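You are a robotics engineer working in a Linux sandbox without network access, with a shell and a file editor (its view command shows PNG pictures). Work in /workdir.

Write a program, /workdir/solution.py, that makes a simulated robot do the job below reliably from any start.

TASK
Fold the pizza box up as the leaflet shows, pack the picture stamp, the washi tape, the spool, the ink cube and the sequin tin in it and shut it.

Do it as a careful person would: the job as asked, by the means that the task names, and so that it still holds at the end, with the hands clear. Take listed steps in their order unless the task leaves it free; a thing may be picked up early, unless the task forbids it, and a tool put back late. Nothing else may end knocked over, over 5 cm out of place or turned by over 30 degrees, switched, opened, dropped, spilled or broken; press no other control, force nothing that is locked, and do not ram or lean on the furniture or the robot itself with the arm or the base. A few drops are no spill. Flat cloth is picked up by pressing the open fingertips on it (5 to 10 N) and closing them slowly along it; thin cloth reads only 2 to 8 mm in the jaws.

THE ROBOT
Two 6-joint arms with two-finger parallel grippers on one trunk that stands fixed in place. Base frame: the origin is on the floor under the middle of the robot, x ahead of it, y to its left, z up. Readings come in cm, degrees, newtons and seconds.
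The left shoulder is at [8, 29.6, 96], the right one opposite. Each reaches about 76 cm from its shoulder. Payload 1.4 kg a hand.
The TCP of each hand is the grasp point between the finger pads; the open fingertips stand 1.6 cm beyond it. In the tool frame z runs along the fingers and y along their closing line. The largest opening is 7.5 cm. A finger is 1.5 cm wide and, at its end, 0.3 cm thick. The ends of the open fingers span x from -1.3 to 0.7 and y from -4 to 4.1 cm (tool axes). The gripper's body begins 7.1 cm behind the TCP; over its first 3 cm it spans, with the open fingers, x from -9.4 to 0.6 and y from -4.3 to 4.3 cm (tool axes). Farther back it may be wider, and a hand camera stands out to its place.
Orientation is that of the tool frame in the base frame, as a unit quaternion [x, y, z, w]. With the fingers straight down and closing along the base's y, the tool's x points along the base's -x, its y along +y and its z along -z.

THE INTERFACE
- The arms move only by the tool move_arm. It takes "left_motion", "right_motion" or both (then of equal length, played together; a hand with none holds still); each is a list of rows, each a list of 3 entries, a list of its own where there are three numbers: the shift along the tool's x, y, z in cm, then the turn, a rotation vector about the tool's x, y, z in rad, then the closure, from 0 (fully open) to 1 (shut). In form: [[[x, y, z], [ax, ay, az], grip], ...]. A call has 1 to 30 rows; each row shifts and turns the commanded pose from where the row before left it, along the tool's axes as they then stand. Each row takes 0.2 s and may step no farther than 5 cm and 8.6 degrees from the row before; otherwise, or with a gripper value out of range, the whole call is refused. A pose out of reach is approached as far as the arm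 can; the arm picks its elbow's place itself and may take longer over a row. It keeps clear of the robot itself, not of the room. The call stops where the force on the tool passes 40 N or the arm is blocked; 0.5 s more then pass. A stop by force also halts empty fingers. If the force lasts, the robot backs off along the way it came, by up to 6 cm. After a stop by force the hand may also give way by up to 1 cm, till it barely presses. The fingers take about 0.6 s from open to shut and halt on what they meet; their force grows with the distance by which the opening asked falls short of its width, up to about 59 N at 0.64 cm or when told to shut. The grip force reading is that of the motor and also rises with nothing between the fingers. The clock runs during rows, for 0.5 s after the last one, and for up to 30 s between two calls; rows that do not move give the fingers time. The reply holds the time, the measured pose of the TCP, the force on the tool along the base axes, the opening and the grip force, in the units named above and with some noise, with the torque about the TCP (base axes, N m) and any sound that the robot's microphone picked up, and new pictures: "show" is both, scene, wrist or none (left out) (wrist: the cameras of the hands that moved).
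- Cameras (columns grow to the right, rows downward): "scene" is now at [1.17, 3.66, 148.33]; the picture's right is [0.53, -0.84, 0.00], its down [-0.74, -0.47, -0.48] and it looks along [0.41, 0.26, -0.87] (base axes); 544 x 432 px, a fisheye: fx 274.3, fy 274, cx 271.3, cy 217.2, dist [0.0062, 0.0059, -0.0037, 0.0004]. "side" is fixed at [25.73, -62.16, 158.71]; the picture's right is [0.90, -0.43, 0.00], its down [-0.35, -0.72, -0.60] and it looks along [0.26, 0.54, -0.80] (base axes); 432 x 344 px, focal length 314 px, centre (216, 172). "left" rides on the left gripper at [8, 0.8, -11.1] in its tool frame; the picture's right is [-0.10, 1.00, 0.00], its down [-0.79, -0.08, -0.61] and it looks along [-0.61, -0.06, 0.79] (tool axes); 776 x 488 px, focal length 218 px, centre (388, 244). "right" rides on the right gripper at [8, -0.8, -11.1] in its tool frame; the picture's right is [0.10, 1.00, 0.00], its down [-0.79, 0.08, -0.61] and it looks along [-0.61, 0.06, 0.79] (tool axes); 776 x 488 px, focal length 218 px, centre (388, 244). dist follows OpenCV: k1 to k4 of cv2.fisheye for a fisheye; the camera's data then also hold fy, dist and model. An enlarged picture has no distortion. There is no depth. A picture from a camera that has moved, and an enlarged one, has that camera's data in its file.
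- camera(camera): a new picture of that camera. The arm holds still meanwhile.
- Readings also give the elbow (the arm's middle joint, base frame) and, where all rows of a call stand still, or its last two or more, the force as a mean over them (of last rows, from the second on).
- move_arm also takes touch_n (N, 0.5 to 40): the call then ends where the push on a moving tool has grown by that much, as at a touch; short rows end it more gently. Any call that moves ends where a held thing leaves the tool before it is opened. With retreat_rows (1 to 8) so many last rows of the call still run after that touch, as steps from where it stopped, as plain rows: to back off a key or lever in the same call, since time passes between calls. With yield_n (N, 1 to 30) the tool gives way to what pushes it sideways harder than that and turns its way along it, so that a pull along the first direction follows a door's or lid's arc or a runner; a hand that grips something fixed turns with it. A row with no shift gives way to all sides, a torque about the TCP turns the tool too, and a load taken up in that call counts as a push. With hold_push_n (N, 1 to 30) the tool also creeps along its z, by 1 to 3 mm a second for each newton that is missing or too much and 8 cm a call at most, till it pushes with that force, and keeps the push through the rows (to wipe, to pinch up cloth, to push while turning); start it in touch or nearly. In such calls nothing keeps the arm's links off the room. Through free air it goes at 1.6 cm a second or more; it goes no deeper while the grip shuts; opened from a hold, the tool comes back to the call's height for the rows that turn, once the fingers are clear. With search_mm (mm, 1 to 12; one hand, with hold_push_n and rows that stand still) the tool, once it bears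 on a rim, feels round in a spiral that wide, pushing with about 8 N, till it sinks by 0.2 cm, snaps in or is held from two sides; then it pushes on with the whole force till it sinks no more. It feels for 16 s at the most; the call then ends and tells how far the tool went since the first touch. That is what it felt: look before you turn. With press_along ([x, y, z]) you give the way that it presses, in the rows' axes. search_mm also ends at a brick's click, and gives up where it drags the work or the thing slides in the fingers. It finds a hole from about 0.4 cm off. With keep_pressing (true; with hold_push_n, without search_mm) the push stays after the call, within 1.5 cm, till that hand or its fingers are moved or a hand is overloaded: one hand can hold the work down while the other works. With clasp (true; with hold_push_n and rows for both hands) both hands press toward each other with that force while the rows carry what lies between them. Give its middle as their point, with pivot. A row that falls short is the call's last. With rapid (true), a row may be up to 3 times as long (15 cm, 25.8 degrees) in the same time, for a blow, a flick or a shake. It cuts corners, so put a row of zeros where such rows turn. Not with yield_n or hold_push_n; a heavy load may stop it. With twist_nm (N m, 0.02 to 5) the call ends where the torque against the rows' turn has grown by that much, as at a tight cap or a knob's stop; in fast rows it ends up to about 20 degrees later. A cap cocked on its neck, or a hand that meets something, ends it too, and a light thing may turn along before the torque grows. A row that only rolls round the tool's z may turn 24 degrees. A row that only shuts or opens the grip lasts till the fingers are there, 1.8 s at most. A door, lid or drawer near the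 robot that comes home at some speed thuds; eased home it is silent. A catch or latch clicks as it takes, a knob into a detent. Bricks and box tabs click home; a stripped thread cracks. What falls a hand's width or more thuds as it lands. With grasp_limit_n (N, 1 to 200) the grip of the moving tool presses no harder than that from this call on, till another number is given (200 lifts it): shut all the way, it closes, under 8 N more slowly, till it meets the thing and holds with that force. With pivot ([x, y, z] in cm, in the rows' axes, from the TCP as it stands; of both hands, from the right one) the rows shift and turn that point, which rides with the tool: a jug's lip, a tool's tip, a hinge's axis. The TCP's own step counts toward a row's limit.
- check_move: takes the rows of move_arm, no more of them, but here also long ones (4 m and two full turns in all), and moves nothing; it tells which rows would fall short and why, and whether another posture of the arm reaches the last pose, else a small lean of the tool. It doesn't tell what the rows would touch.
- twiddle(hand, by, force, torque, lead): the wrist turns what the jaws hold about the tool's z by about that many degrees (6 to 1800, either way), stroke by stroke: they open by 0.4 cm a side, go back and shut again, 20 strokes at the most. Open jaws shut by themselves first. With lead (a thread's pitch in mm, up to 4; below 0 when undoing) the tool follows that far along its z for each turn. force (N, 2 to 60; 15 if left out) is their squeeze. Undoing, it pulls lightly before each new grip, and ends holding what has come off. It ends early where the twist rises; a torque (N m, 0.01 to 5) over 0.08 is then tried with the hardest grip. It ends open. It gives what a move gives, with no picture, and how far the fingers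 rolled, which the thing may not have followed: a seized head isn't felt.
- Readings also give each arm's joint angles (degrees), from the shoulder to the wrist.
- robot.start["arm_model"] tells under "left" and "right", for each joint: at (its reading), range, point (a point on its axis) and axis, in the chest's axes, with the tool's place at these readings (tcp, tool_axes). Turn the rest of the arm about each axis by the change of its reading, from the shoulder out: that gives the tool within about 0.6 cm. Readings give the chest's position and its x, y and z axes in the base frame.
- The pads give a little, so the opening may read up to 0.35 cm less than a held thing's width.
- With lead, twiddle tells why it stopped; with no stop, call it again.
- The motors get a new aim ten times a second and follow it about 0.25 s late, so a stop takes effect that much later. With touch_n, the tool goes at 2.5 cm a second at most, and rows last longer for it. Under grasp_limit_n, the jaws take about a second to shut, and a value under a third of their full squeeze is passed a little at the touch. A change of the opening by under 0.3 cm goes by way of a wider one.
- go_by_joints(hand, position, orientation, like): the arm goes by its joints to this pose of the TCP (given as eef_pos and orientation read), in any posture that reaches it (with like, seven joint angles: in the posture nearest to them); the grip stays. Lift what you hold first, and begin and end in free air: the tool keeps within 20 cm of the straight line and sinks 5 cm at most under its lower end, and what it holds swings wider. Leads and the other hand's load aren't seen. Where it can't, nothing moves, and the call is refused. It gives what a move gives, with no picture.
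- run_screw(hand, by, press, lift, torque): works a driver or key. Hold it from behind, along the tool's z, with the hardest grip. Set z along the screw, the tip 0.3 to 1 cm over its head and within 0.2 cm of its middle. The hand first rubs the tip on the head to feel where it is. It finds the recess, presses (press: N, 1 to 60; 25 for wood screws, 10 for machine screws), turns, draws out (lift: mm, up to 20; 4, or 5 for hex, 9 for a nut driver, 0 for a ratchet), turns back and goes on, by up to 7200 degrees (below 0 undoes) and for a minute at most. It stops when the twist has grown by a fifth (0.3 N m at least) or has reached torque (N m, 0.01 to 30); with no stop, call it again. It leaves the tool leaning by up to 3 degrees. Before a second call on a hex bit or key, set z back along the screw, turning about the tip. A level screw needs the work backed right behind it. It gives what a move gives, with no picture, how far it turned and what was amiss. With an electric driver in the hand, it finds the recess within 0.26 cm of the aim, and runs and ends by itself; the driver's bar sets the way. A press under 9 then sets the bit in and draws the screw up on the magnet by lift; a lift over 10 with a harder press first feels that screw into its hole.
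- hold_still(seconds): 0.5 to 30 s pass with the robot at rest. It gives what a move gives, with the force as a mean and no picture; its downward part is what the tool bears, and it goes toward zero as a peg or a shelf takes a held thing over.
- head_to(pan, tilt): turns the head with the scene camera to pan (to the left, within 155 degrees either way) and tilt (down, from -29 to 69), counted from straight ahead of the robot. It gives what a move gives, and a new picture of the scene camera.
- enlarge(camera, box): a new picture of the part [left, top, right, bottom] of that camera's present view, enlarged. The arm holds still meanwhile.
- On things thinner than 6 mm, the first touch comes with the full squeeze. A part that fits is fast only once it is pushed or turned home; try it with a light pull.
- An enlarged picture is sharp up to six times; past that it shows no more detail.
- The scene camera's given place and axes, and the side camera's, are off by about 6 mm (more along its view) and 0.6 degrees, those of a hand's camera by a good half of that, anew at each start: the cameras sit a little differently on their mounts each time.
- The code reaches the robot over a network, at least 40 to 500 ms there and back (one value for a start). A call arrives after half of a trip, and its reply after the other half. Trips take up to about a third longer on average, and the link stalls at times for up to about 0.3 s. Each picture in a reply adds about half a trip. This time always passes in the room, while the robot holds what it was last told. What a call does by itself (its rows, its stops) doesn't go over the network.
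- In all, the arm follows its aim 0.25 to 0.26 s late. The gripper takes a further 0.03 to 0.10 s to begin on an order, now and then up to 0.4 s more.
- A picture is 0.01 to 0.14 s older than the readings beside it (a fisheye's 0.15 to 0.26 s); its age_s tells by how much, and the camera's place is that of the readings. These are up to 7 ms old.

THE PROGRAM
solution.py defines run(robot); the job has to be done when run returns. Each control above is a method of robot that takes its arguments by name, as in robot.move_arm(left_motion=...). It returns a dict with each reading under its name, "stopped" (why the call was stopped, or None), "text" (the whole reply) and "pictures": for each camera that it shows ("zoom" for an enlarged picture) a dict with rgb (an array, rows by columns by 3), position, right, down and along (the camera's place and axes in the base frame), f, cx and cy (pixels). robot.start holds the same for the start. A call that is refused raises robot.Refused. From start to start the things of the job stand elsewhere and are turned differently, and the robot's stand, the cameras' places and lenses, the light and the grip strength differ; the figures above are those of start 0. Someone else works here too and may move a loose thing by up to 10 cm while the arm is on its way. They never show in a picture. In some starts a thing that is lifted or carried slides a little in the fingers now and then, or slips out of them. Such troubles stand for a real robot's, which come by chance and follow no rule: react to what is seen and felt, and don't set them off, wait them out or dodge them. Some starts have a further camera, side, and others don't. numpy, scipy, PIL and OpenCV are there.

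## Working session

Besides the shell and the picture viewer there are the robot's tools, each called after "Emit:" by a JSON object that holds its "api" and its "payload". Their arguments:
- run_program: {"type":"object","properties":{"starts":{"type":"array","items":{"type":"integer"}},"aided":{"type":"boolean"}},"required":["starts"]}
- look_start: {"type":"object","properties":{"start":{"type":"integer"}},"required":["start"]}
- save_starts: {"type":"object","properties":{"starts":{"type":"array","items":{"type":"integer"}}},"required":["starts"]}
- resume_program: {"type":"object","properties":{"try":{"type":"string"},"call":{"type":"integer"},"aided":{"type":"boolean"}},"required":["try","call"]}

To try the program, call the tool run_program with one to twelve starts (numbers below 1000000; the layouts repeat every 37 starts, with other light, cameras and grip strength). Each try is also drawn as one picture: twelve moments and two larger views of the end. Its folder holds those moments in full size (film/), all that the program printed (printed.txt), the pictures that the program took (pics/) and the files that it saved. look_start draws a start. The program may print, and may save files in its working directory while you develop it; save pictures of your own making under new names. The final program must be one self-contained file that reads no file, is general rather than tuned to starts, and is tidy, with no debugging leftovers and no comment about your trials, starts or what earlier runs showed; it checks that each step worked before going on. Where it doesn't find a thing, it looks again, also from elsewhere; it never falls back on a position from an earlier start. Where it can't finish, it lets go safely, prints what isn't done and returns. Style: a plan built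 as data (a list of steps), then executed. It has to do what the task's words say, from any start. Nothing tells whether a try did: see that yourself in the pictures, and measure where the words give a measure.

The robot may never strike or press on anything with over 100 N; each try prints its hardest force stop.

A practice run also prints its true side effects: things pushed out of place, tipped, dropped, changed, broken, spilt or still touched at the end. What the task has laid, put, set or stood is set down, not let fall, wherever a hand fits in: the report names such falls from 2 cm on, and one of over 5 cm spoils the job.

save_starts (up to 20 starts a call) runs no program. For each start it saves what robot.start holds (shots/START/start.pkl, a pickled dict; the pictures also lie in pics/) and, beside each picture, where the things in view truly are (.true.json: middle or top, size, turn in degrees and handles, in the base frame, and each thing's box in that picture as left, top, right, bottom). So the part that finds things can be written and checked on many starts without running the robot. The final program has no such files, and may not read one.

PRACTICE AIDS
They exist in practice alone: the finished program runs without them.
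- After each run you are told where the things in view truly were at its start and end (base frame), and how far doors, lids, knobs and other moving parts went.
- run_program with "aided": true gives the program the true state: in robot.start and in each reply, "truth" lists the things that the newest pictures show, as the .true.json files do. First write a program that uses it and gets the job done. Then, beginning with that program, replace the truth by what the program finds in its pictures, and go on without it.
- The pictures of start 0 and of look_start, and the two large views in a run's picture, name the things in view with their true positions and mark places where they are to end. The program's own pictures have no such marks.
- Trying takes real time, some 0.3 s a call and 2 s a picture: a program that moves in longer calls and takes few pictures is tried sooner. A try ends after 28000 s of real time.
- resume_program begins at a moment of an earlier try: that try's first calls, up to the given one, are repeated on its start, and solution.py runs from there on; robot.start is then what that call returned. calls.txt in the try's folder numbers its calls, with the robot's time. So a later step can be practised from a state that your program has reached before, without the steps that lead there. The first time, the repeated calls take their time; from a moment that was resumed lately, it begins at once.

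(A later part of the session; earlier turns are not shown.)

```bash
cd /workdir && cat src/e_reach.py src/w_main.py
```

```text
# What can be reached, and where the box has to stand for it.

HAND_CORNERS = np.array([(x, s * y, -h) for x, y, h in ((0, 4.2, 0), (-9.7, 5, 8.2), (0.6, 6, 7.5), (10, 3, 12),
                                                        (-4.5, 4, 22)) for s in (1, -1)], float)

HAND_BALLS = np.array([(0, 0, -2.5, 3.8), (-3, 0, -10, 6.5), (8, 0, -13.5, 3.8), (-4.6, 0, -18, 7.6), (-6, 0, -25, 7)])

# One way to do a task: its settings, its poses for a box at the origin, the ways in which the other hand may
# steady the box meanwhile (None if it need not), and the arms that may take it.
Way = namedtuple("Way", "key poses cost rests arms", defaults=[None, ("left", "right")])


def hand_gap(poses, other):
    """The least gap between a hand at any of the poses and the other hand."""
    balls = np.array([tip + HAND_BALLS[:, :3] @ turn.T for tip, turn, _ in (other, *poses)])
    radii = HAND_BALLS[:, 3]
    return (np.linalg.norm(balls[1:, :, None] - balls[0], axis=-1) - radii[:, None] - radii).min()


def clashes(points, pose):
    """How many of the points lie in the hand."""
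    tip, turn, width = pose
    x, y, z = ((points - tip) @ turn).T
    y, h = abs(y), -z
    beyond_pad = y - width / 2
    finger = (h > 0) & (h < 8.7) & (x > -0.9 - 0.87 * h) & (x < 0.9) & (beyond_pad > 0) & (beyond_pad < 0.6 + 0.27 * h)
    palm = (h > 8.0) & (h < 21) & (x > -10) & (x < 1.5) & (y < 5.2)
    camera = (h > 11.3) & (h < 17) & (x > 0) & (x < 10.7) & (y < 3.5)
    return int((finger | palm | camera).sum())


def raised_edges(box, *but):
    points = box.carry(MARK_AT, MARK_PANEL)
    return points[(points[:, 2] > TABLE + 1) & ~np.isin(MARK_PANEL, [NAMES.index(name) for name in but])]


def place_of(box):
    return vec(box["x"], box["y"], box["yaw"])


def placed(box, place):
    return box.but(dict(zip(("x", "y", "yaw"), place)))


def spread(places, points):
    """The turn of each place, and the points as they lie for a box at each place."""
    turns = Rotation.from_rotvec(np.radians(places[:, 2:]) * Z).as_matrix()
    return turns, points @ turns.transpose(0, 2, 1) + (places * (1, 1, 0))[:, None]


class Room:
    """The free strip of the table, from its near edge to what stands behind, and the goods board in it."""

    def __init__(self, near, far, board):
        self.near, self.far, self.board = near, far, board

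    def off_board(self, points):
        x, y, yaw = self.board
        return (abs(((points - (x, y, 0)) @ spin(Z * yaw))[..., :2]) - BOARD / 2).max(-1)

    def box_room(self, box, places):
        """The least clearance of the box at each place, from the table's edge too."""
        corners = np.vstack([np.c_[PANELS[name][3], np.zeros(len(PANELS[name][3]))] @ turn.T + shift
                             for name, (turn, shift) in box.frames().items()])
        _, points = spread(places, np.vstack([(0, 0, 0), (0, 6, 0), corners, box.carry(MARK_AT, MARK_PANEL)[::8]]))
        x, y = points[..., 0], points[..., 1]
        return np.min([x[:, :2].min(1) - self.near - 5, self.far - x.max(1), x.min(1) - 15, 68 - abs(y).max(1),
                       self.off_board(points).min(1)], 0)

    def reach(self, arm, poses, places):
        """For each place of the box, the margin in degrees with which the arm can take all the poses."""
        tips, turns, _ = (np.array(column) for column in zip(*poses))
        spins, at = spread(places, tips)
        margin = arm.solve(*arm.as_read(at, spins[:, None] @ turns))[1].min(1)
        good = margin > -5
        if good.any():
            corners = (tips[:, None] + HAND_CORNERS @ turns.transpose(0, 2, 1)).reshape(-1, 3)
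            height = corners[:, 2] - TABLE
            points = spread(places[good], corners)[1]
            room = np.minimum(self.far + 0.3 * height - points[..., 0], np.maximum(self.off_board(points), height - 4))
            on_table = np.where(tips[:, 2] < TABLE + 3.2, at[good, :, 0] - self.near + 2, np.inf)
            margin[good] = np.min([margin[good], 8 * room.min(1), 8 * on_table.min(1)], 0)
        return margin

    def options(self, arms, ways, places):
        """Yields each arm, way and rest of the other hand, with its margin at each place, less a share of its cost."""
        known = {}
        for (arm, other), way in product((arms, arms[::-1]), ways):
            if arm.name not in way.arms:
                continue
            margin = self.reach(arm, way.poses, places) - way.cost / 3
            if way.rests is None:
                yield margin, arm, way, None
            for rest in way.rests if way.rests and margin.max() > 0 else ():
                if (other, rest.key) not in known:
                    known[other, rest.key] = self.reach(other, rest.poses, places) - rest.cost / 3
                between = heading(way.poses[0][0] - rest.poses[0][0]) + places[:, 2]
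                uncrossed = 68 - abs(wrap(between - heading(arm.pivots[0] - other.pivots[0])))
                yield np.minimum(np.minimum(margin, known[other, rest.key]), uncrossed), arm, way, rest

    def best_reach(self, arms, ways, places):
        best = np.full(len(places), -60.0)
        for margin, *_ in self.options(arms, ways, places):
            best = np.maximum(best, margin)
        return best

    def choose(self, arms, ways, place):
        """The arm, way and rest that suit best where the box stands; None if none will do."""
        def effort(arm, way):
            spins, tips = spread(place[None], way.poses[0][0][None])
            journey = abs(arm.solve(tips[0, 0], spins[0] @ way.poses[0][1])[0] - arm.joints).sum()
            return 0.7 * way.cost + np.nan_to_num(journey) ** 0.5 / 2

        scored = [(min(margin[0], 9) - effort(arm, way) - (effort(arms[arm is arms[0]], rest) if rest else 0),
                   arm, way, rest) for margin, arm, way, rest in self.options(arms, ways, place[None]) if margin[0] > 0]
        return max(scored, key=lambda option: option[0])[1:] if scored else None

    def better_place(self, arms, box, wanted, later):
        """A place that suits one of the wanted lists of ways, and many others; with the arm and hold to get there."""
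        here, origin = place_of(box), placed(box, (0, 0, 0))
        moves = np.array(list(product(range(-22, 23, 2), range(-36, 37, 3), range(-110, 111, 10))), float)
        moves = moves[self.box_room(origin, here + moves) > 1.5]
        margins = np.array([self.best_reach(arms, ways, here + moves) for ways in wanted])
        moves, margins = moves[margins.max(0) > 3], margins[:, margins.max(0) > 3]
        if not len(moves):
            return None
        worth = margins.max(0).clip(0, 12) + margins.clip(0, 9).sum(0)
        worth -= 0.15 * np.hypot(*moves[:, :2].T) + 0.08 * abs(moves[:, 2])
        served = margins.min(0) > 3
        for ways in later:
            worth += served * 0.6 * self.best_reach(arms, ways, here + moves).clip(0, 9)
        shares = np.linspace(0, 1, 5)
        least = min(0.5, self.box_room(origin, here[None])[0] - 0.5)
        free = np.all([self.box_room(origin, here + share * moves) > least for share in np.linspace(0, 1, 9)], 0)
        order = np.argsort(-worth[free])[:400]
        order = np.union1d(order, np.flatnonzero(moves[free, 2] == 0))
        moves, worth = moves[free][order], worth[free][order]
        options = []
        for way, arm in product(holds(origin) if len(moves) else [], arms):
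            if self.reach(arm, way.poses, here[None])[0] > 2:
                margin = np.min([self.reach(arm, way.poses, here + share * moves) for share in shares], 0)
                able = (margin > 2) & ((way.key != "press") | (moves[:, 2] == 0))
                total = np.where(able, worth + 0.3 * margin.clip(0, 10) - 0.3 * way.cost, -np.inf)
                if able.any():
                    options.append((total.max(), arm, way, here + moves[total.argmax()]))
        return max(options, key=lambda option: option[0])[1:] if options else None


class Pinch:
    """Poses of a hand whose jaws close across a crease that lies on the table.

    Places are given outward from the crease and up from the card; a roll lifts the outer finger.
    """

    def __init__(self, box, name, station, flip, pitch, roll):
        _, at, out, _ = PANELS[name]
        self.roll = roll
        self.out = box.way(*out)
        self.along = np.cross(Z, self.out)
        self.crease = box.point(at[0], at[1], CARD + 0.6 * abs(sin(pitch))) + self.along * station
        self.upright = hand_turn(heading(self.out) + 90 * flip) @ spin(-Y * pitch)

    def inner(self, x, z, roll=0.0, width=WIDEST):
        """The pose with the inner fingertip at this place."""
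        turn = spin(-self.along * roll)
        tip = self.crease + self.out * x + Z * (z + 0.3 * max(0, sin(roll))) + turn @ self.out * width / 2
        return tip, turn @ self.upright, width

    def outer(self, x, z, roll=0.0, width=WIDEST):
        return self.inner(x - width * cos(roll), z - width * sin(roll), roll, width)

    def middle(self, x, z, roll=0.0, width=WIDEST):
        return self.inner(x - width / 2 * cos(roll), z - width / 2 * sin(roll), roll, width)

    def place(self, point):
        return (point - self.crease) @ self.out, point[2] - TABLE - CARD


def pinch_ways(box, name, stations, poses, but, pitches=(0, 15, 28), rolls=(0,)):
    """The ways to work across a crease; poses(pinch) are those that count, and the panels in but may be touched."""
    edges, ways = raised_edges(box, *but), []
    for key in product(stations, (1, -1), pitches, rolls):
        taken = poses(Pinch(box, name, *key))
        cost = 0.5 * abs(key[0]) + 0.1 * (key[2] + abs(key[3]))
        ways.append(Way(key, taken, cost + max(clashes(edges, pose) for pose in taken)))
    return ways


def steadied(box, ways, spots):
    """The ways, each with the rests of the other hand that keep clear of it: open fingertips pressed on a spot."""
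    edges, rests = raised_edges(box), []
    for (x, y), yaw, lean in product(spots, range(0, 360, 45), (0, 22, 36)):
        poses = [(box.point(x, y, z + 0.6 * sin(lean)), hand_turn(yaw, lean, yaw), 5.0) for z in (7, CARD)]
        if not clashes(edges, poses[1]):
            rests.append(Way((x, y, yaw, lean), poses, 0.1 * lean + 0.2 * abs(x)))
    return [way._replace(rests=[rest for rest in rests if hand_gap(way.poses, rest.poses[1]) > 0.5]) for way in ways]


def holds(box):
    """The ways to move the box: to press on a flat panel and slide it, or to hold a wall. Poses: over it, on it."""
    ways = []
    for (x, y), yaw, lean in product(((0, 0), (0, 22), (5, 0), (-5, 0)), range(0, 360, 45), (0, 25)):
        poses = [(box.point(x, y, z + 0.6 * sin(lean)), hand_turn(yaw, lean, yaw), 2.0) for z in (7, CARD)]
        if box["top"] < 45 and not clashes(raised_edges(box), poses[1]):
            ways.append(Way("press", poses, 6 + 0.1 * lean + 0.3 * abs(x)))
    for name in ("right side", "left side", "front"):
        angle = box[name]
        if 70 < angle < 100:
            def poses(pinch):
                return [pinch.middle(r * cos(angle), r * sin(angle), angle - 90, 3.4) for r in (7.5, 3.4)]
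            ways += pinch_ways(box, name, (-3, 0, 3), poses, (name, "top", "inner"), (0, 25))
    return ways


# The job.

PARKED = {name: (vec(32, 42 * s, 97), hand_turn(20 * s, 20, 20 * s), WIDEST) for name, s in (("left", 1), ("right", -1))}


class Job:
    """What is known of the table, the box and the goods, and the work on them."""

    def __init__(self, robot):
        self.robot, self.body = robot, Body(robot)
        self.box = self.room = self.resting = None
        self.parked = set()
        self.goods = {}

    def expect(self, changes, shift=1.0, swivel=2.0):
        self.box = self.box.but(changes)

    def in_room(self, pose):
        """Where a pose given for a box at the origin lies now."""
        spins, tips = spread(place_of(self.box)[None], pose[0][None])
        return tips[0, 0], spins[0] @ pose[1], pose[2]

    def other(self, arm):
        return self.body.arms[arm is self.body.left]

    def go(self, arm, pose):
        """Brings an arm to a pose, over everything that stands on the table."""
        if self.resting and self.resting[0] is arm:
            self.body.move(arm, self.resting[2], pace=1)
            self.resting = None
        self.parked.discard(arm)
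        height = max(TABLE + 7, self.box.carry(MARK_AT, MARK_PANEL)[:, 2].max() + 2)
        tip, turn = arm.true(arm.tip, arm.turn)
        if np.linalg.norm((pose[0] - tip)[:2]) < 4 and np.linalg.norm(unspin(turn.T @ pose[1])) < 8:
            height = pose[0][2]
        if not (self.body.travel(arm, pose, height) or self.body.travel(arm, pose, height)):
            raise Trouble(f"the {arm.name} arm could not get to its place")

    def park(self, arm):
        if arm not in self.parked:
            self.go(arm, PARKED[arm.name])
            self.parked.add(arm)

    def steady(self, arm, rest):
        """Has an arm press the box to the table, or keep out of the way if there is no rest for it."""
        if rest is None:
            self.park(arm)
        elif not self.resting or self.resting[:2] != (arm, rest.key):
            worker = self.other(arm)
            if hand_gap([self.in_room(pose) for pose in rest.poses], (worker.tip, worker.turn, 0)) < 8:
                self.park(worker)
            self.go(arm, self.in_room(rest.poses[0]))
            self.look(arm)
            tip, turn, width = self.in_room(rest.poses[1])
            near = (tip + 0.7 * Z, turn, width)
            self.body.move(arm, near, arm.pressing((tip, turn, width), -Z * 14), pace=1)
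            self.resting = (arm, rest.key, near)

    def let_go(self):
        for arm in self.body.arms:
            self.park(arm)

    def shift_box(self, arm, way, goal):
        self.park(self.other(arm))
        self.go(arm, self.in_room(way.poses[0]))
        self.look(arm)
        move, start = self.body.move, place_of(self.box)
        over, on = map(self.in_room, way.poses)
        if way.key == "press":
            step = (goal - start) * (1, 1, 0)
            goal = start + step
            pushed = [arm.pressing((on[0] + share * (step + 1.6 * unit(step)), *on[1:]), -Z * 11)
                      for share in (0, 0, 0.25, 0.5, 0.75, 1, 1)]
            move(arm, over, (on[0] + 0.5 * Z, *on[1:]))
            move(arm, *pushed, (on[0] + step + 0.5 * Z, *on[1:]), pace=1.0)
            self.box = placed(self.box, goal)
        else:
            move(arm, over, on, (*on[:2], 0), grasp_limit_n=200)
            path = []
            for share in np.linspace(0, 1, 7):
                self.box = placed(self.box, start + share * wrap(goal - start))
                path.append((*self.in_room(way.poses[1])[:2], 0))
            move(arm, *path, pace=1.5, swing=5)
            move(arm, *[self.in_room(way.poses[1])] * 2)
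        move(arm, self.in_room(way.poses[0]))
        self.expect({}, 1.5, 4)

    def ready(self, tasks, later):
        """One of the tasks with an arm, a way and a rest for it, after moving the box if none can be reached."""
        arms = self.body.arms
        for _ in range(4):
            origin = placed(self.box, (0, 0, 0))
            wanted = [task.ways(origin) for task in tasks]
            for task, ways in zip(tasks, wanted):
                choice = self.room.choose(arms, ways, place_of(self.box))
                if choice:
                    return (task, *choice)
            found = self.room.better_place(arms, self.box, wanted, [task.ways(origin) for task in later])
            if not found:
                break
            self.shift_box(*found)
        raise Trouble(f"the {tasks[0].name} cannot be reached")

    def work(self, tasks, later):
        """Does the tasks of one step in whichever order suits, looking after every attempt."""
        tasks = list(tasks)
        while tasks:
            task, arm, way, rest = self.ready(tasks, later)
            tasks.remove(task)
            self.approach(arm, way, rest)
            for _ in range(task.attempts):
                if task.done(self):
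                    break
                before = arm, way.key, rest and rest.key
                _, arm, way, rest = self.ready([task], tasks or later)
                if (arm, way.key, rest and rest.key) != before or self.far_from(arm, way):
                    self.approach(arm, way, rest)
                task.attempt(self, arm, way.key)
                self.approach(arm, next(w for w in task.ways(placed(self.box, (0, 0, 0))) if w.key == way.key), rest)
            if not task.done(self):
                raise Trouble(f"the {task.name} did not come right in {task.attempts} attempts")

    def far_from(self, arm, way):
        return np.linalg.norm(self.in_room(way.poses[0])[0] - arm.tip) > 4

    def approach(self, arm, way, rest):
        self.steady(self.other(arm), rest)
        self.go(arm, self.in_room(way.poses[0]))
        self.look(arm)


def make_plan():
    """The steps in the leaflet's order: what each is called, and its tasks."""
    middle = (-2, -1, 0, 1, 2)
    return [
        ("stand the sides up", [Fold(f"{hand} side", 5.13, 62, 140) for hand in ("right", "left")]),
        ("crease the sides", [PressSide(f"{hand} side") for hand in ("right", "left")]),
        ("turn the ears in", [TurnEar(f"{hand} {end} ear") for end in ("back", "front") for hand in ("right", "left")]),
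        ("lift the front edge", [Fold("inner", 4.93, 6, None, middle)]),
        ("raise the front wall", [RaiseFront()]),
        ("roll the inner wall into its slots", [RollIn()]),
        ("stand the wings and the flap up", [Fold("right wing", 4.28, 87, 163, (-2, 0, 2)),
                                             Fold("left wing", 4.28, 87, 163, (-2, 0, 2)),
                                             Fold("flap", 4.18, 96, 175, (-3, 0, 3))]),
    ]


def run(robot):
    job, plan = Job(robot), make_plan()
    finished = 0
    try:
        job.survey()
        for title, tasks in plan:
            job.work(tasks, [task for _, later in plan[finished + 1:finished + 2] for task in later])
            finished += 1
            print("done:", title)
    except (Trouble, robot.Refused) as trouble:
        print(f"stopped, as {trouble}; not done:", ", ".join(title for title, _ in plan[finished:]))
    job.let_go()
```

```bash
cd /workdir && cat src/f_fold.py; cat src/x_dbg.py e0.py e.py lr.sh mk.sh
```

```text
# The tasks of folding. Each tells the ways to do it, makes one attempt, and tells whether it is done.

PAUSE = 5  # rows in a second


def springs_back(angle):
    """Where a crease comes to rest after it was held at this angle."""
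    return max(0.0, 0.6 * (angle - 10))


class Fold:
    """Bends a panel up until it rests at least at the given angle.

    The inner finger holds the card down beside the crease while the outer one lifts the panel's edge,
    a little more in each attempt, and at last lays it over so that it springs back upright.
    """

    attempts = 12
    PRESS = 23

    def __init__(self, name, depth, least, over, stations=(-4, -2, 0, 2, 4)):
        self.name, self.depth, self.least, self.over, self.stations = name, depth, least, over, stations
        self.held = 9

    def angle(self, box):
        return box[self.name]

    def done(self, job):
        return self.angle(job.box) >= self.least

    def edge(self, box):
        """How far out and up the panel's edge lies."""
        return self.depth * cos(self.angle(box)), self.depth * sin(self.angle(box))

    def hover(self, box, pinch):
        x, z = self.edge(box)
        return pinch.outer(x + 0.7, max(z + 2, 4))

    def ways(self, box):
        def poses(pinch):
            first = [pinch.outer(self.depth + 0.6, 0, -8)] if self.angle(box) < 5 else []
            middle = [pinch.inner(-2, 0), pinch.inner(-2, 0, 30, 6)] if self.angle(box) < 48 else []
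            last = [] if self.over is None else [pinch.inner(-4.5, 0), pinch.inner(-5, 0, 24, 3)]
            return [self.hover(box, pinch), *first, *middle, *last]
        return pinch_ways(box, self.name, self.stations, poses, (self.name,))

    def attempt(self, job, arm, key):
        self.body, self.arm, self.pinch = job.body, arm, Pinch(job.box, self.name, *key)
        angle = self.angle(job.box)
        self.body.move(arm, self.hover(job.box, self.pinch))
        inset, roll, reached = self.bite() if angle < 5 else self.lift(*self.edge(job.box))
        self.body.move(arm, self.press(inset, roll, (arm.width + WIDEST) / 2, 15, WIDEST),
                       self.press(inset, 0.75 * roll, WIDEST, 12), self.press(inset, 0.5 * roll, WIDEST, 6),
                       self.pinch.inner(-inset, 1))
        job.expect({self.name: max(angle, springs_back(reached))})

    def press(self, inset, roll, width, force=PRESS, squeeze_to=None):
        """The pose that presses the inner finger on the card, inset from the crease."""
        tip, turn, _ = self.pinch.inner(-inset, 0, roll, width)
        return self.arm.pressing((tip, turn, width if squeeze_to is None else squeeze_to), -Z * force,
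                                 self.pinch.crease - self.pinch.out * inset)

    def bite(self):
        """Butts the outer finger against the edge of the flat panel, squeezes and rolls."""
        arm, pinch, move, depth = self.arm, self.pinch, self.body.move, self.depth

        def finger():
            return pinch.place(arm.true(arm.tip, arm.turn)[0])[0] + WIDEST / 2 * cos(8)

        aim, low = depth - 1.1, -CARD - 0.05
        move(arm, pinch.outer(depth + 0.6, 1, -8))
        move(arm, pinch.outer(depth + 0.6, low, -8), pinch.outer(aim, low, -8), pace=0.7)
        for _ in range(2):
            if finger() > depth - 0.15:
                aim -= finger() - depth + 0.5
                move(arm, pinch.outer(aim, low - 0.05, -8))
        inset, tight = WIDEST - 0.1 - finger(), depth - 0.5
        move(arm, self.press(inset, -3, WIDEST, 27), swing=2)
        move(arm, *[self.press(inset, -3, WIDEST, 27, tight)] * 4, grasp_limit_n=18)
        inset -= (WIDEST - arm.width) / 2
        move(arm, *[self.press(inset, roll, arm.width, 27, tight) for roll in (-1, 1, 3)],
             *[self.press(inset, 25, arm.width - 0.5, 27, tight)] * 2 * PAUSE, swing=3)
        return inset, 25, 33

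    def lift(self, x, z):
        """Takes the raised edge at (x, z) on the outer finger and rolls it up, or over once it will slide."""
        arm, pinch, move = self.arm, self.pinch, self.body.move
        inset = min(self.depth + 0.5, WIDEST - 0.55 - x)

        def steep(roll):
            return np.degrees(np.arcsin(min(1, (z + inset * sin(roll)) / self.depth)))

        def rolled(roll):
            width = self.depth * cos(steep(roll)) + inset * cos(roll)
            return self.press(inset, roll, width, squeeze_to=min(6.05, width - 0.55))

        down = [pinch.inner(-inset, 1), pinch.inner(-inset, 0.3), self.press(inset, 0, WIDEST, 12),
                self.press(inset, 0, WIDEST)]
        if steep(0) > 48:
            move(arm, *down, self.press(inset, 12, WIDEST), swing=3, grasp_limit_n=14)
            return self.lay_over(inset, 20)
        move(arm, *down, *[self.press(inset, 0, 7, squeeze_to=6.4)] * 3, grasp_limit_n=11)
        if arm.squeeze > 4:
            inset += arm.width - 7
        roll = next((roll for roll in (22, 26) if steep(roll) > 56), 30)
        slides = steep(roll) > 46
        move(arm, *map(rolled, (3, 10, 20)), *[rolled(roll)] * (1 if slides else 3 * PAUSE), swing=4)
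        if slides:
            return self.lay_over(inset, min(20, roll + steep(roll) - 66))
        return inset, roll, roll + steep(roll)

    def lay_over(self, inset, roll):
        """Closes the jaws so that the outer finger lays the panel over, and holds it there while the crease sets."""
        arm, move = self.arm, self.body.move
        opening = min(arm.command[2], 6.9)
        move(arm, self.press(inset, roll, arm.width, squeeze_to=opening), swing=5)
        reached = min(self.over, 111 + np.degrees(np.arcsin(min(1, inset * cos(24) / self.depth))))
        radius, lead = min(2.6, 0.55 * inset), 0.8
        width = max(1.3, inset + radius * cos(reached) - 0.3)
        last = min(24, np.degrees(np.arctan2(radius * sin(reached), width)))
        count = int(max(0, opening - width) / 0.5) + 2
        closing = zip(np.linspace(roll, 24, count)[1:], np.linspace(opening, min(width, opening), count)[1:])
        move(arm, *[self.press(inset + lead, r, w + 0.4, squeeze_to=w) for r, w in closing],
             *[self.press(inset + lead, last, width + 0.4, squeeze_to=min(width, opening))] * self.held * PAUSE,
             swing=3, grasp_limit_n=14)
        if reached == self.over:
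            self.held = min(20, 2 * self.held + 2)
        return inset, last, reached


ON_LID = [(x, y) for x in (-4, 0, 4) for y in (18, 27)]
ON_FRONT = [(x, -15.8) for x in (-4, 0, 4)]


class PressSide:
    """Presses a raised side far over by its edge, so that it springs back to upright and no farther."""

    attempts = 4

    def __init__(self, name):
        self.name, self.force = name, 19

    def done(self, job):
        return job.box[self.name] >= 86

    @staticmethod
    def on_arc(pinch, angle, radius=4.2):
        return pinch.outer(radius * cos(angle) + CARD / 2, radius * sin(angle), pinch.roll, 3.5)

    def ways(self, box):
        def poses(pinch):
            return [pinch.outer(3, 8, pinch.roll), *(self.on_arc(pinch, angle) for angle in (55, 150))]
        ways = pinch_ways(box, self.name, (-3, 0, 3), poses, (self.name,), rolls=(0, 18))
        return steadied(box, ways, ON_LID + ON_FRONT)

    def attempt(self, job, arm, key):
        body, pinch, start = job.body, Pinch(job.box, self.name, *key), job.box[self.name] - 18
        beside = self.on_arc(pinch, start)
        body.move(arm, (beside[0] + 3 * Z, *beside[1:]), beside, grasp_limit_n=200)
        body.move(arm, *(self.on_arc(pinch, angle) for angle in np.linspace(start, 125, 7)), pace=0.8)
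        body.bear_down(arm, [self.on_arc(pinch, angle) for angle in range(142, 166, 3)], -self.force * (Z + 0.35 * pinch.out))
        rep(body,arm,'   ')
        body.wait(10)
        rep(body,arm,'   ')
        body.move(arm, *(self.on_arc(pinch, angle) for angle in np.linspace(150, 72, 7)), pace=0.8)
        job.expect({self.name: 88})
        self.force += 3


class TurnEar:
    """Holds an ear from above and twists it in past the square, while the other hand steadies the box."""

    attempts = 4
    OVER = 138

    def __init__(self, name):
        self.name = name
        self.side, self.at, self.out, _ = PANELS[name]

    def done(self, job):
        return job.box[self.name] > 66

    def grip(self, box, flip, angle, z, width=0.0):
        turned = box.but({self.name: angle, self.side: 88})
        x, y = np.sign(self.at[0]) * (8.15 + z), self.at[1] + self.out[1] * (4.3 if flip else 2.6)
        yaw = heading(turned.way(*self.out, self.name)) + 180 * flip
        return turned.point(x, y, CARD / 2, self.name), hand_turn(yaw), width

    def ways(self, box):
        angles = np.linspace(max(-4, box[self.name]), self.OVER, 5)
        ways = [Way(flip, [self.grip(box, flip, angles[0], 7.5, 4), *(self.grip(box, flip, a, 2.5) for a in angles)],
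                    2 * flip) for flip in (0, 1)]
        return steadied(box, ways, ON_LID + ON_FRONT)

    def attempt(self, job, arm, flip):
        box, move = job.box, job.body.move
        start, rest = max(-4, box[self.name]), springs_back(self.OVER)
        move(arm, *(self.grip(box, flip, start, z, width) for z, width in ((7.5, 4), (2.5, 4), (2.5, 0))),
             grasp_limit_n=200)
        angles = [*np.linspace(start, self.OVER, 18), *[self.OVER] * 4 * PAUSE, *np.linspace(self.OVER, rest, 9)]
        move(arm, *(self.grip(box, flip, angle, 2.4) for angle in angles), swing=8.4)
        move(arm, *(self.grip(box, flip, rest, z, width) for z, width in ((2.4, 0), (2.4, 2.5), (7.5, 2.5))))
        job.expect({self.name: rest})


FRONT_PARTS = ("front", "top", "inner")


class RaiseFront:
    """Slips a finger under the edge of the inner wall and swings the whole front up against the ears."""

    name = "front wall"
    attempts = 5

    def done(self, job):
        return job.box["front"] > 42

    @staticmethod
    def on_arc(pinch, angle, radius):
        return pinch.outer(radius * cos(angle), radius * sin(angle) - CARD, min(-10, 0.4 * angle - 35))

    def ways(self, box):
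        def poses(pinch):
            x, z = pinch.place(box.point(0, -19.35, 0, "inner"))
            return [pinch.outer(x + 1, z + 4, -35), *(self.on_arc(pinch, a, r) for a, r in ((0, 11.7), (50, 9.4), (95, 9.4)))]
        return steadied(box, pinch_ways(box, "front", (-3, 0, 3), poses, FRONT_PARTS), ON_LID)

    def attempt(self, job, arm, key):
        box, move, pinch = job.box, job.body.move, Pinch(job.box, "front", *key)
        x, z = pinch.place(box.point(0, -19.35, 0, "inner"))
        low = max(-CARD + 0.1, z - 1.6)
        move(arm, pinch.outer(x + 1, z + 2, -35), pinch.outer(x + 1, low, -35), pinch.outer(x - 1.3, low, -35), pace=0.7)
        first, radius = heading((x - 1.3, low + CARD)), np.hypot(x, z) - 1.4
        angles = [*np.linspace(first, 97, 24)[1:], *[97] * 6 * PAUSE, *np.linspace(97, 50, 8)]
        move(arm, *(self.on_arc(pinch, angle, radius) for angle in angles))
        move(arm, self.on_arc(pinch, 42, 11), self.on_arc(pinch, 52, 14))
        job.expect({"front": 54})


class RollIn:
    """Pushes the front upright by the inner wall, rolls that down over the ears and pinches it home."""

    name = "inner wall"
    attempts = 4

    def done(self, job):
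        return job.box["top"] + job.box["inner"] > 165

    def ways(self, box):
        def poses(pinch):
            x, z = pinch.place(box.point(0, -19.35, 0, "inner"))
            return [pinch.middle(0, 13.5), pinch.inner(x + 1.6, z + 2, -20, 5), pinch.inner(-4.5, 6, -20, 5),
                    pinch.inner(-1, 2, 0, 1)]
        ears = ("left front ear", "right front ear")
        return steadied(box, pinch_ways(box, "front", (-1, 0, 1), poses, FRONT_PARTS + ears), ON_LID)

    def attempt(self, job, arm, key):
        box, move, pinch = job.box, job.body.move, Pinch(job.box, "front", *key)

        def on_wall(front, fold, radius, gap=0.0):
            top = min(93, 0.72 * fold)
            bent = box.but({"front": front, "top": top, "inner": fold - top})
            return pinch.place(bent.point(0, -14.44 - radius, -gap, "inner"))

        def pushing(front, fold, radius=2.5, gap=0.0):
            x, z = on_wall(front, fold, radius, gap)
            return pinch.inner(x + 0.3, z, -20, 5.2)

        def clasping(fold):
            x, z = on_wall(88, fold, 2.8)
            roll = np.interp(fold, (125, 155), (-20, 0))
            return pinch.inner(x, z, roll, (np.interp(fold, (130, 155), (1.3, 0.5)) - x) / cos(roll))

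        front, fold = box["front"], box["top"] + box["inner"]
        move(arm, pushing(front, fold, 7, 1), pushing(front, fold, gap=1), pace=1.5, grasp_limit_n=200)
        move(arm, *(pushing(*stage) for stage in np.linspace((front, fold), (94, fold + 10), 6)), pace=0.8)
        move(arm, *(pushing(np.interp(f, (50, 90), (94, 82)), f) for f in np.linspace(fold + 10, 132, 10)), pace=0.4)
        move(arm, *map(clasping, (140, 150)), pace=0.4)
        move(arm, pinch.middle(-1.3, 0.8, 0, 3.4), pace=.5)
        job.body.wait(12)
        move(arm, *[pinch.middle(.14-max(w,.9)/2, 0.5, 0, w) for w in (3,2.6,2.2,1.8,1.3,.8,0,0,0)], grasp_limit_n=16)
        move(arm, *[pinch.middle(-.33, 0.5, 0, 0)] * 8, grasp_limit_n=4)
        move(arm, *[pinch.middle(-.33, 0.1, 0, 0)] * 5)
        for w in (1.4,2):
            move(arm, *[pinch.middle(-.33, 0.1, 0, w)] * 4)
        move(arm, pinch.middle(-.33, 7, 0, 2), *[pinch.middle(-.5, 7, 0, 0)]*5, grasp_limit_n=200)
        for f in (0,12,20,28):
            move(arm, *[arm.pressing(pinch.middle(-.55, 5.0, 0, 0), -Z*f)]*3, pace=.4)
        move(arm, pinch.middle(-.55, 5.0, 0, 0), pinch.middle(-.5, 9, 0, 0), pace=.5)
        job.expect(LOCKED)


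LOCKED = {name: 90.0 for name in ("front", "top", "inner", "left side", "right side", "left front ear",
                                  "right front ear")}


import time,pickle
from PIL import Image
np.set_printoptions(precision=2,suppress=True,linewidth=170)
def tr(r):
    o=[]
    for t in r.get('truth',[]):
        n=t['name'].replace('pizza box','').strip().replace('right ','R').replace('left ','L').replace('front ','f').replace('back ','b').replace('lid w','w')
        if 'now' in t and abs(t['now'])>1.5: o.append(f"{n} {t['now']:.0f}")
        if n=='': o.append(f"{t['centre'][0]},{t['centre'][1]},{t['yaw']:.0f}"+(f" t{t['tilt']}" if t['tilt'] else ''))
    return '; '.join(sorted(o))
TN={'front wall':'front','wall top':'top','inner wall':'inner','back wall':'back','lid flap':'flap','right lid wing':'right wing','left lid wing':'left wing'}
def tbox(r,box=None):
    box=box or flat_box(0,0,0);ch={}
    for t in r['truth']:
        n=t['name'].replace('pizza box','').strip()
        if n=='': ch.update(x=t['centre'][0],y=t['centre'][1],yaw=t['yaw'])
        elif 'now' in t: ch[TN.get(n,n)]=t['now']
    return box.but(ch)
def dump(box,pic,tag,n=[0]):
    im=pic['rgb'].copy()
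    flat,panel,_,oc=visible_edges(box,pic,edge_image(pic,box))
    for (u,v),o in zip(project(pic,box.carry(flat,panel)),oc):
        cv2.circle(im,(int(u+.5),int(v+.5)),1,(0,0,255) if o else (255,0,0),-1)
    n[0]+=1;Image.fromarray(im).save(f'{n[0]:03d}_{tag}.jpg',quality=90)
def patch(robot):
    if 'arm_model' not in robot.start: robot.start['arm_model']=ARM_MODEL
def rep(b,arm,tag):
    print(tag,(arm.tip-arm.command[0]).round(1),arm.force.round(0),arm.width,b.reply[arm.name+'_grasp_force'],tr(b.reply),b.reply['stopped'] or '',*[l for l in b.reply['text'].split('\n') if 'sound' in l or 'click' in l or 'heard' in l])
ARM_MODEL= {'left': {'at': [11.4, 20.19, 0.0, 86.66, 73.43, 90.21, 11.26], 'range': [[-148.0, 173.0], [-88.0, 118.0], [0.0, 0.0], [2.0, 175.0], [-88.0, 88.0], [2.0, 178.0], [-118.0, 118.0]], 'point': [[6.0, 30.0, -4.09], [7.96, 29.6, 0.0], [7.96, 29.6, 0.0], [16.89, 27.8, 24.78], [41.58, 22.82, 23.42], [45.42, 22.05, 16.0], [41.53, 22.85, 12.49]], 'axis': [[0.0, 0.0, -1.0], [0.1977, 0.9803, 0.0], [0.0, 0.0, 0.0], [0.1977, 0.9803, 0.0], [0.1977, 0.9803, 0.0], [0.9802, -0.1977, -0.0049], [0.004, -0.0046, 1.0]], 'slides': [False, False, False, False, False, False, False], 'tcp': [37.08, 22.92, -0.59], 'tool_axes': [[-1.0, 0.0026, 0.004], [0.0026, 1.0, 0.0046], [-0.004, 0.0046, -1.0]]}, 'right': {'at': [45.01, 18.99, 0.0, 88.32, 72.58, 90.1, 44.83], 'range': [[-148.0, 173.0], [-88.0, 118.0], [0.0, 0.0], [2.0, 175.0], [-88.0, 88.0], [2.0, 178.0], [-118.0, 118.0]], 'point': [[6.0, -30.0, -4.09], [7.41, -28.58, 0.0], [7.41, -28.58, 0.0], [13.49, -22.51, 24.96], [31.29, -4.71, 23.4], [34.09, -1.9, 16.01], [31.31, -4.7, 12.47]], 'axis': [[0.0, 0.0, 1.0], [-0.7072, 0.707, 0.0], [0.0, 0.0, 0.0], [-0.7072, 0.707, 0.0], [-0.7072, 0.707, 0.0], [-0.707, -0.7072, -0.002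], [0.0027, 0.0001, -1.0]], 'slides': [False, False, False, False, False, False, False], 'tcp': [26.94, -4.71, -0.64], 'tool_axes': [[-1.0, -0.0031, -0.0027], [-0.0031, 1.0, 0.0001], [0.0027, 0.0001, -1.0]]}}
LOG=[];DATA=[]
_note=Body.note
def note(s,r):
    _note(s,r);LOG.append(({k:v for k,v in r.items() if k!='pictures'},{a.name:a.command for a in s.arms}))
    if r['stopped'] or 'out of reach' in r['text']: print('  !!',len(LOG),str(r['stopped'])[:40],[l[:100] for l in r['text'].split('\n') if 'out of reach' in l])
    for l in r['text'].split('\n'):
        if 'sound' in l or 'click' in l or 'heard' in l or 'thud' in l: print('  ))',len(LOG),l[:100])
Body.note=note
def flush():
    pickle.dump(LOG,open('log.pkl','wb'));pickle.dump(DATA,open('data.pkl','wb'))
def jpg(pic): return dict(pic,rgb=cv2.imencode('.jpg',pic['rgb'],[1,97])[1])
NEAR={(51,-14):33,(39,-10):23.5}
def tboard(T):
    P=np.array([complex(*T[n]['centre'][:2]) for n in ('picture stamp','washi tape','spool','ink cube','sequin tin') if n in T])
    Q=np.array([q for n,q in zip(('picture stamp','washi tape','spool','ink cube','sequin tin'),(-3.4,-3.7+9.2j,3.8+4.5j,3.9-5j,-3.4-9.3j)) if n in T])
    r=((P-P.mean())*np.conj(Q-Q.mean())).sum();r/=abs(r);c=P.mean()-r*Q.mean()
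    return (c.real,c.imag,np.degrees(np.angle(r)))
def calib(job,arm):
    pic=job.robot.enlarge(camera=arm.name,box=[300,165,476,275])['pictures']['zoom']
    m=find_mount(arm,pic);print('mount',arm.name,m)
    if m is not None: arm.mount=m
def tsurvey(job):
    r=job.robot.start
    job.box=tbox(r);T={t['name']:t for t in r['truth']}
    near=NEAR.get((round(job.box['x']),round(job.box['y'])),job.box['x']-16)
    job.room=Room(near,near+35,tboard(T));print('room',near,np.round(job.room.board,1))
def tlook(job,arm):
    if not arm.mount.any() and arm.width>7.4: calib(job,arm)
    r=job.robot.camera(camera=arm.name)
    pic=arm.view(r['pictures'][arm.name]);exp=job.box;e0=arm.error
    job.box=tbox(r,job.box)
    _,arm.error,m,_=fit(job.box,pic,arm.tip,arm.error,[.2,.2,.2,.8,.8,.8] if arm.error.any() else [.5,.5,.5,2,2,2],{})
    DATA.append(dict(pic=jpg(pic),box=dict(job.box),expected=dict(exp),tip=arm.tip,turn=arm.turn,error=arm.error,before=e0,arm=arm.name,truth=r['truth'],call=len(LOG),width=arm.width,joints=arm.joints))
    ch=' '.join(f'{k} {job.box[k]:.1f}' if k in('x','y') else f'{k} {job.box[k]:.0f}' for k in job.box if abs(wrap(job.box[k]-LAST.get(k,0)))>(.45 if k in('x','y') else 1.5))
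    for k in job.box:
        if abs(wrap(job.box[k]-LAST.get(k,0)))>(.45 if k in('x','y') else 1.5): LAST[k]=job.box[k]
    if ch or m.get('all',0)<.5: print(f" L{len(DATA)-1} c{CALLS[0]}/{len(LOG)} t{job.body.reply['clock']:.0f} {arm.name[0]} m{m.get('all',0):.1f}",ch.replace('right ','R').replace('left ','L').replace('front e','fe').replace('back e','be'))
LAST={}
Job.survey=tsurvey;Job.look=tlook
_sb=Job.shift_box
def sb(job,arm,way,goal):
    print('shift',arm.name,way.key,place_of(job.box).round(0),goal.round(0));_sb(job,arm,way,goal)
Job.shift_box=sb
CALLS=[0]
class Counted:
    def __init__(s,r): s.r=r;s.start=r.start;s.Refused=r.Refused;patch(r)
    def __getattr__(s,n):
        CALLS[0]+=1;return getattr(s.r,n)
import builtins
def print(*a):
    with open('out.txt','a') as f: builtins.print(*a,file=f)
def resume(robot,first,last=99,box={},near=None):
    job=Job(robot);plan=make_plan()
    r=robot.head_to(pan=-10,tilt=60);robot.start['truth']=robot.start['truth']+r['truth']
    job.box=tbox(robot.start,flat_box(0,0,0).but(box))
    job.room=Room(near[0],near[0]+35,near[1])
    for arm in job.body.arms: arm.mount=vec(*near[2][arm.name])
    for i in range(first,min(last,len(plan))):
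        job.work(plan[i][1],[t for _,l in plan[i+1:i+2] for t in l]);print('done',plan[i][0])
    return job
ROOMS={8:(23.5,(47.3,25,-84.8),dict(right=(.28,-.09,-.42),left=(-.03,.48,-.08))),0:(33,(51.3,18.4,-65)),14:(24,(32.8,26.8,174))}
_run=run
def run(robot):
    try: main(Counted(robot))
    except Trouble as t: print('TROUBLE',t)
    finally: flush()
def main(robot):
    RollIn.attempts=1
    resume(robot,5,6,near=ROOMS[8],box={'left side':89,'right side':89,'left back ear':76,'right back ear':76})
R=$(ls -t runs | head -1); cat runs/$R/out.txt; python3 lg.py $R $1 $2 $3 front top inner "left side" "right side" "left front ear" "right front ear"| sed 's/left front ear/Le/;s/right front ear/Re/;s/left side/Ls/;s/right side/Rs/;s/  */ /g' | cut -c1-140
cd /workdir; cat src/[a-x]_*.py e0.py e.py > solution.py; python3 -m py_compile solution.py; date +%T
```

```bash
cd /workdir; cat lg.py sim.py dv.py dev.py; ls pics | head -50; ls runs | tail -5
```

```text
from dev import *
import sys
exec(open('src/x_dbg.py').read())
L=pickle.load(open(f'runs/{sys.argv[1]}/log.pkl','rb'));n=sys.argv[2]
for i,(r,c) in list(enumerate(L))[int(sys.argv[3]):int(sys.argv[4])]:
    T=Rotation.from_quat(r[n+'_orientation']).as_matrix();t=r[n+'_eef_pos']+T@TIP
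    print(i,t.round(1),(t-c[n][0]).round(1),np.round(r[n+'_contact_force']),r[n+'_width'],r[n+'_grasp_force']," ".join(f"{k} {v:.0f}" for k,v in tbox(r).items() if k in sys.argv[5:]),tbox(r)["x"],tbox(r)["y"],(r["stopped"] or "")[:18])
from dev import *
import dev,sys
G=vars(dev)
exec(open('src/x_dbg.py').read(),G);exec(open('e0.py').read(),G)
class Fake:
    class Refused(Exception): pass
    def __init__(s,n):
        s.start=pickle.load(open(f'shots/{n}/start.pkl','rb'));s.start['truth']=list(truth(n).values())
        s.arms={a:Arm(a,s.start) for a in('left','right')};s.r=dict(s.start,stopped=None,text='');s.clock=0;s.bad=0
    def move_arm(s,**k):
        r=s.r=dict(s.r)
        for n,a in s.arms.items():
            rows=k.get(n+'_motion')
            if not rows: continue
            p=np.array(r[n+'_eef_pos']);R=Rotation.from_quat(r[n+'_orientation']).as_matrix();worst=99
            for sh,tu,g in rows:
                assert np.linalg.norm(sh)<=5.0 and np.degrees(np.linalg.norm(tu))<=8.6,(sh,tu)
                p=p+R@sh;R=R@spin(np.degrees(tu));j,m=a.solve(p+R@TIP,R)
                if m<worst: worst=m;w=(p.round(0),j.round(0))
            if worst<-14 and V: print('   margin',n,worst.round(0),*w)
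            s.bad+=worst<-14
            r[n+'_eef_pos']=p;r[n+'_orientation']=Rotation.from_matrix(R).as_quat();r[n+'_width']=7.5*(1-g)
            if m>-50: r[n+'_joint angles']=np.insert(j,2,0)
        s.clock+=.2*len(rows or [0]*len(k.get('left_motion',[])))+.8
        return r
Fake.hold_still=lambda s,seconds:s.r
def look(job,arm): job.robot.clock+=.5
Job.look=look
G['rep']=lambda *a:0
V=len(sys.argv)==2;G['print']=print
Body.note=G['_note']
for n in map(int,sys.argv[1:]) if len(sys.argv)>1 else range(37):
    out=[];t=time.time()
    if not V: G['print']=lambda *a:out.append(' '.join(map(str,a)))
    def survey(job):
        G['tsurvey'](job);job.box=truebox(n)
        near={0:33,1:33,5:38,10:33,14:24,8:23.5,35:18}.get(n,np.clip(job.box['x']-16,18,38));job.room.near=near;job.room.far=near+35
    Job.survey=survey
    f=Fake(n);G['_run'](f)
    print(n,f'cpu {time.time()-t:.0f} clock {f.clock:.0f} bad {f.bad}',''.join('|' if o[:4]=='done' else o[6]+('p' if 'press' in o else 'c') if o[:5]=='shift' else '' if o[:4]=='room' else ' '+o[:50] for o in out))
from dev import *
import sys
D=pickle.load(open(f'runs/{sys.argv[1]}/data.pkl','rb'));ims=[]
for i in map(int,sys.argv[3:]):
    d=D[i];pic=dict(d['pic'],rgb=cv2.imdecode(d['pic']['rgb'],1))
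    im=draw(Box(d['box']),shifted(pic,d['tip'],d['error'])) if sys.argv[2]=='1' else pic['rgb']
    ims.append(im[0:330,130:650])
show(ims,2)
import glob,json,pickle,time
from PIL import Image
for f in sorted(glob.glob('/workdir/src/[a-w]_*.py')): exec(compile(open(f).read(),f,'exec'))
np.set_printoptions(precision=2,suppress=True,linewidth=170)
from vis import load
from tt import truth
def draw(box,pic,k=1):
    im=cv2.resize(pic['rgb'],None,fx=k,fy=k,interpolation=cv2.INTER_CUBIC)
    flat,panel,n,oc=visible_edges(box,pic,edge_image(pic,box))
    for (u,v),o in zip(project(pic,box.carry(flat,panel)),oc):
        cv2.circle(im,(int((u+.5)*k),int((v+.5)*k)),1,(0,0,255) if o else (255,0,0),-1)
    return im
def show(ims,cols=2):
    H=max(i.shape[0] for i in ims);W=max(i.shape[1] for i in ims);cols=min(cols,len(ims))
    M=Image.new('RGB',(W*cols,H*((len(ims)+cols-1)//cols)))
    for k,i in enumerate(ims): M.paste(Image.fromarray(i),(W*(k%cols),H*(k//cols)))
    M.save('/workdir/pics/m.png')
def truebox(s):
    T=truth(s);b=T['pizza box'];P=[];Q=[]
    for n,q in {'':(0,0),' right side':(10.71,0),' left side':(-10.71,0),' back wall':(0,11.24),' front wall':(0,-11.23),' inner wall':(0,-16.96),' lid':(0,21.92),' lid flap':(0,32.15),' right back ear':(10.7,11.18),' right front ear':(10.7,-11.24),' left front ear':(-10.7,-11.24),' right lid wing':(9.69,22.26)}.items():
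        if 'pizza box'+n in T: P.append(complex(*T['pizza box'+n]['centre'][:2]));Q.append(complex(*q))
    P=np.array(P);Q=np.array(Q);r=((P-P.mean())*np.conj(Q-Q.mean())).sum();r/=abs(r);c=P.mean()-r*Q.mean()
    return flat_box(c.real,c.imag,np.degrees(np.angle(r)))
m.png
sides0.png
sides1.png
sides2.png
056_start8
057_start8
058_start8
059_start8
060_start8
```

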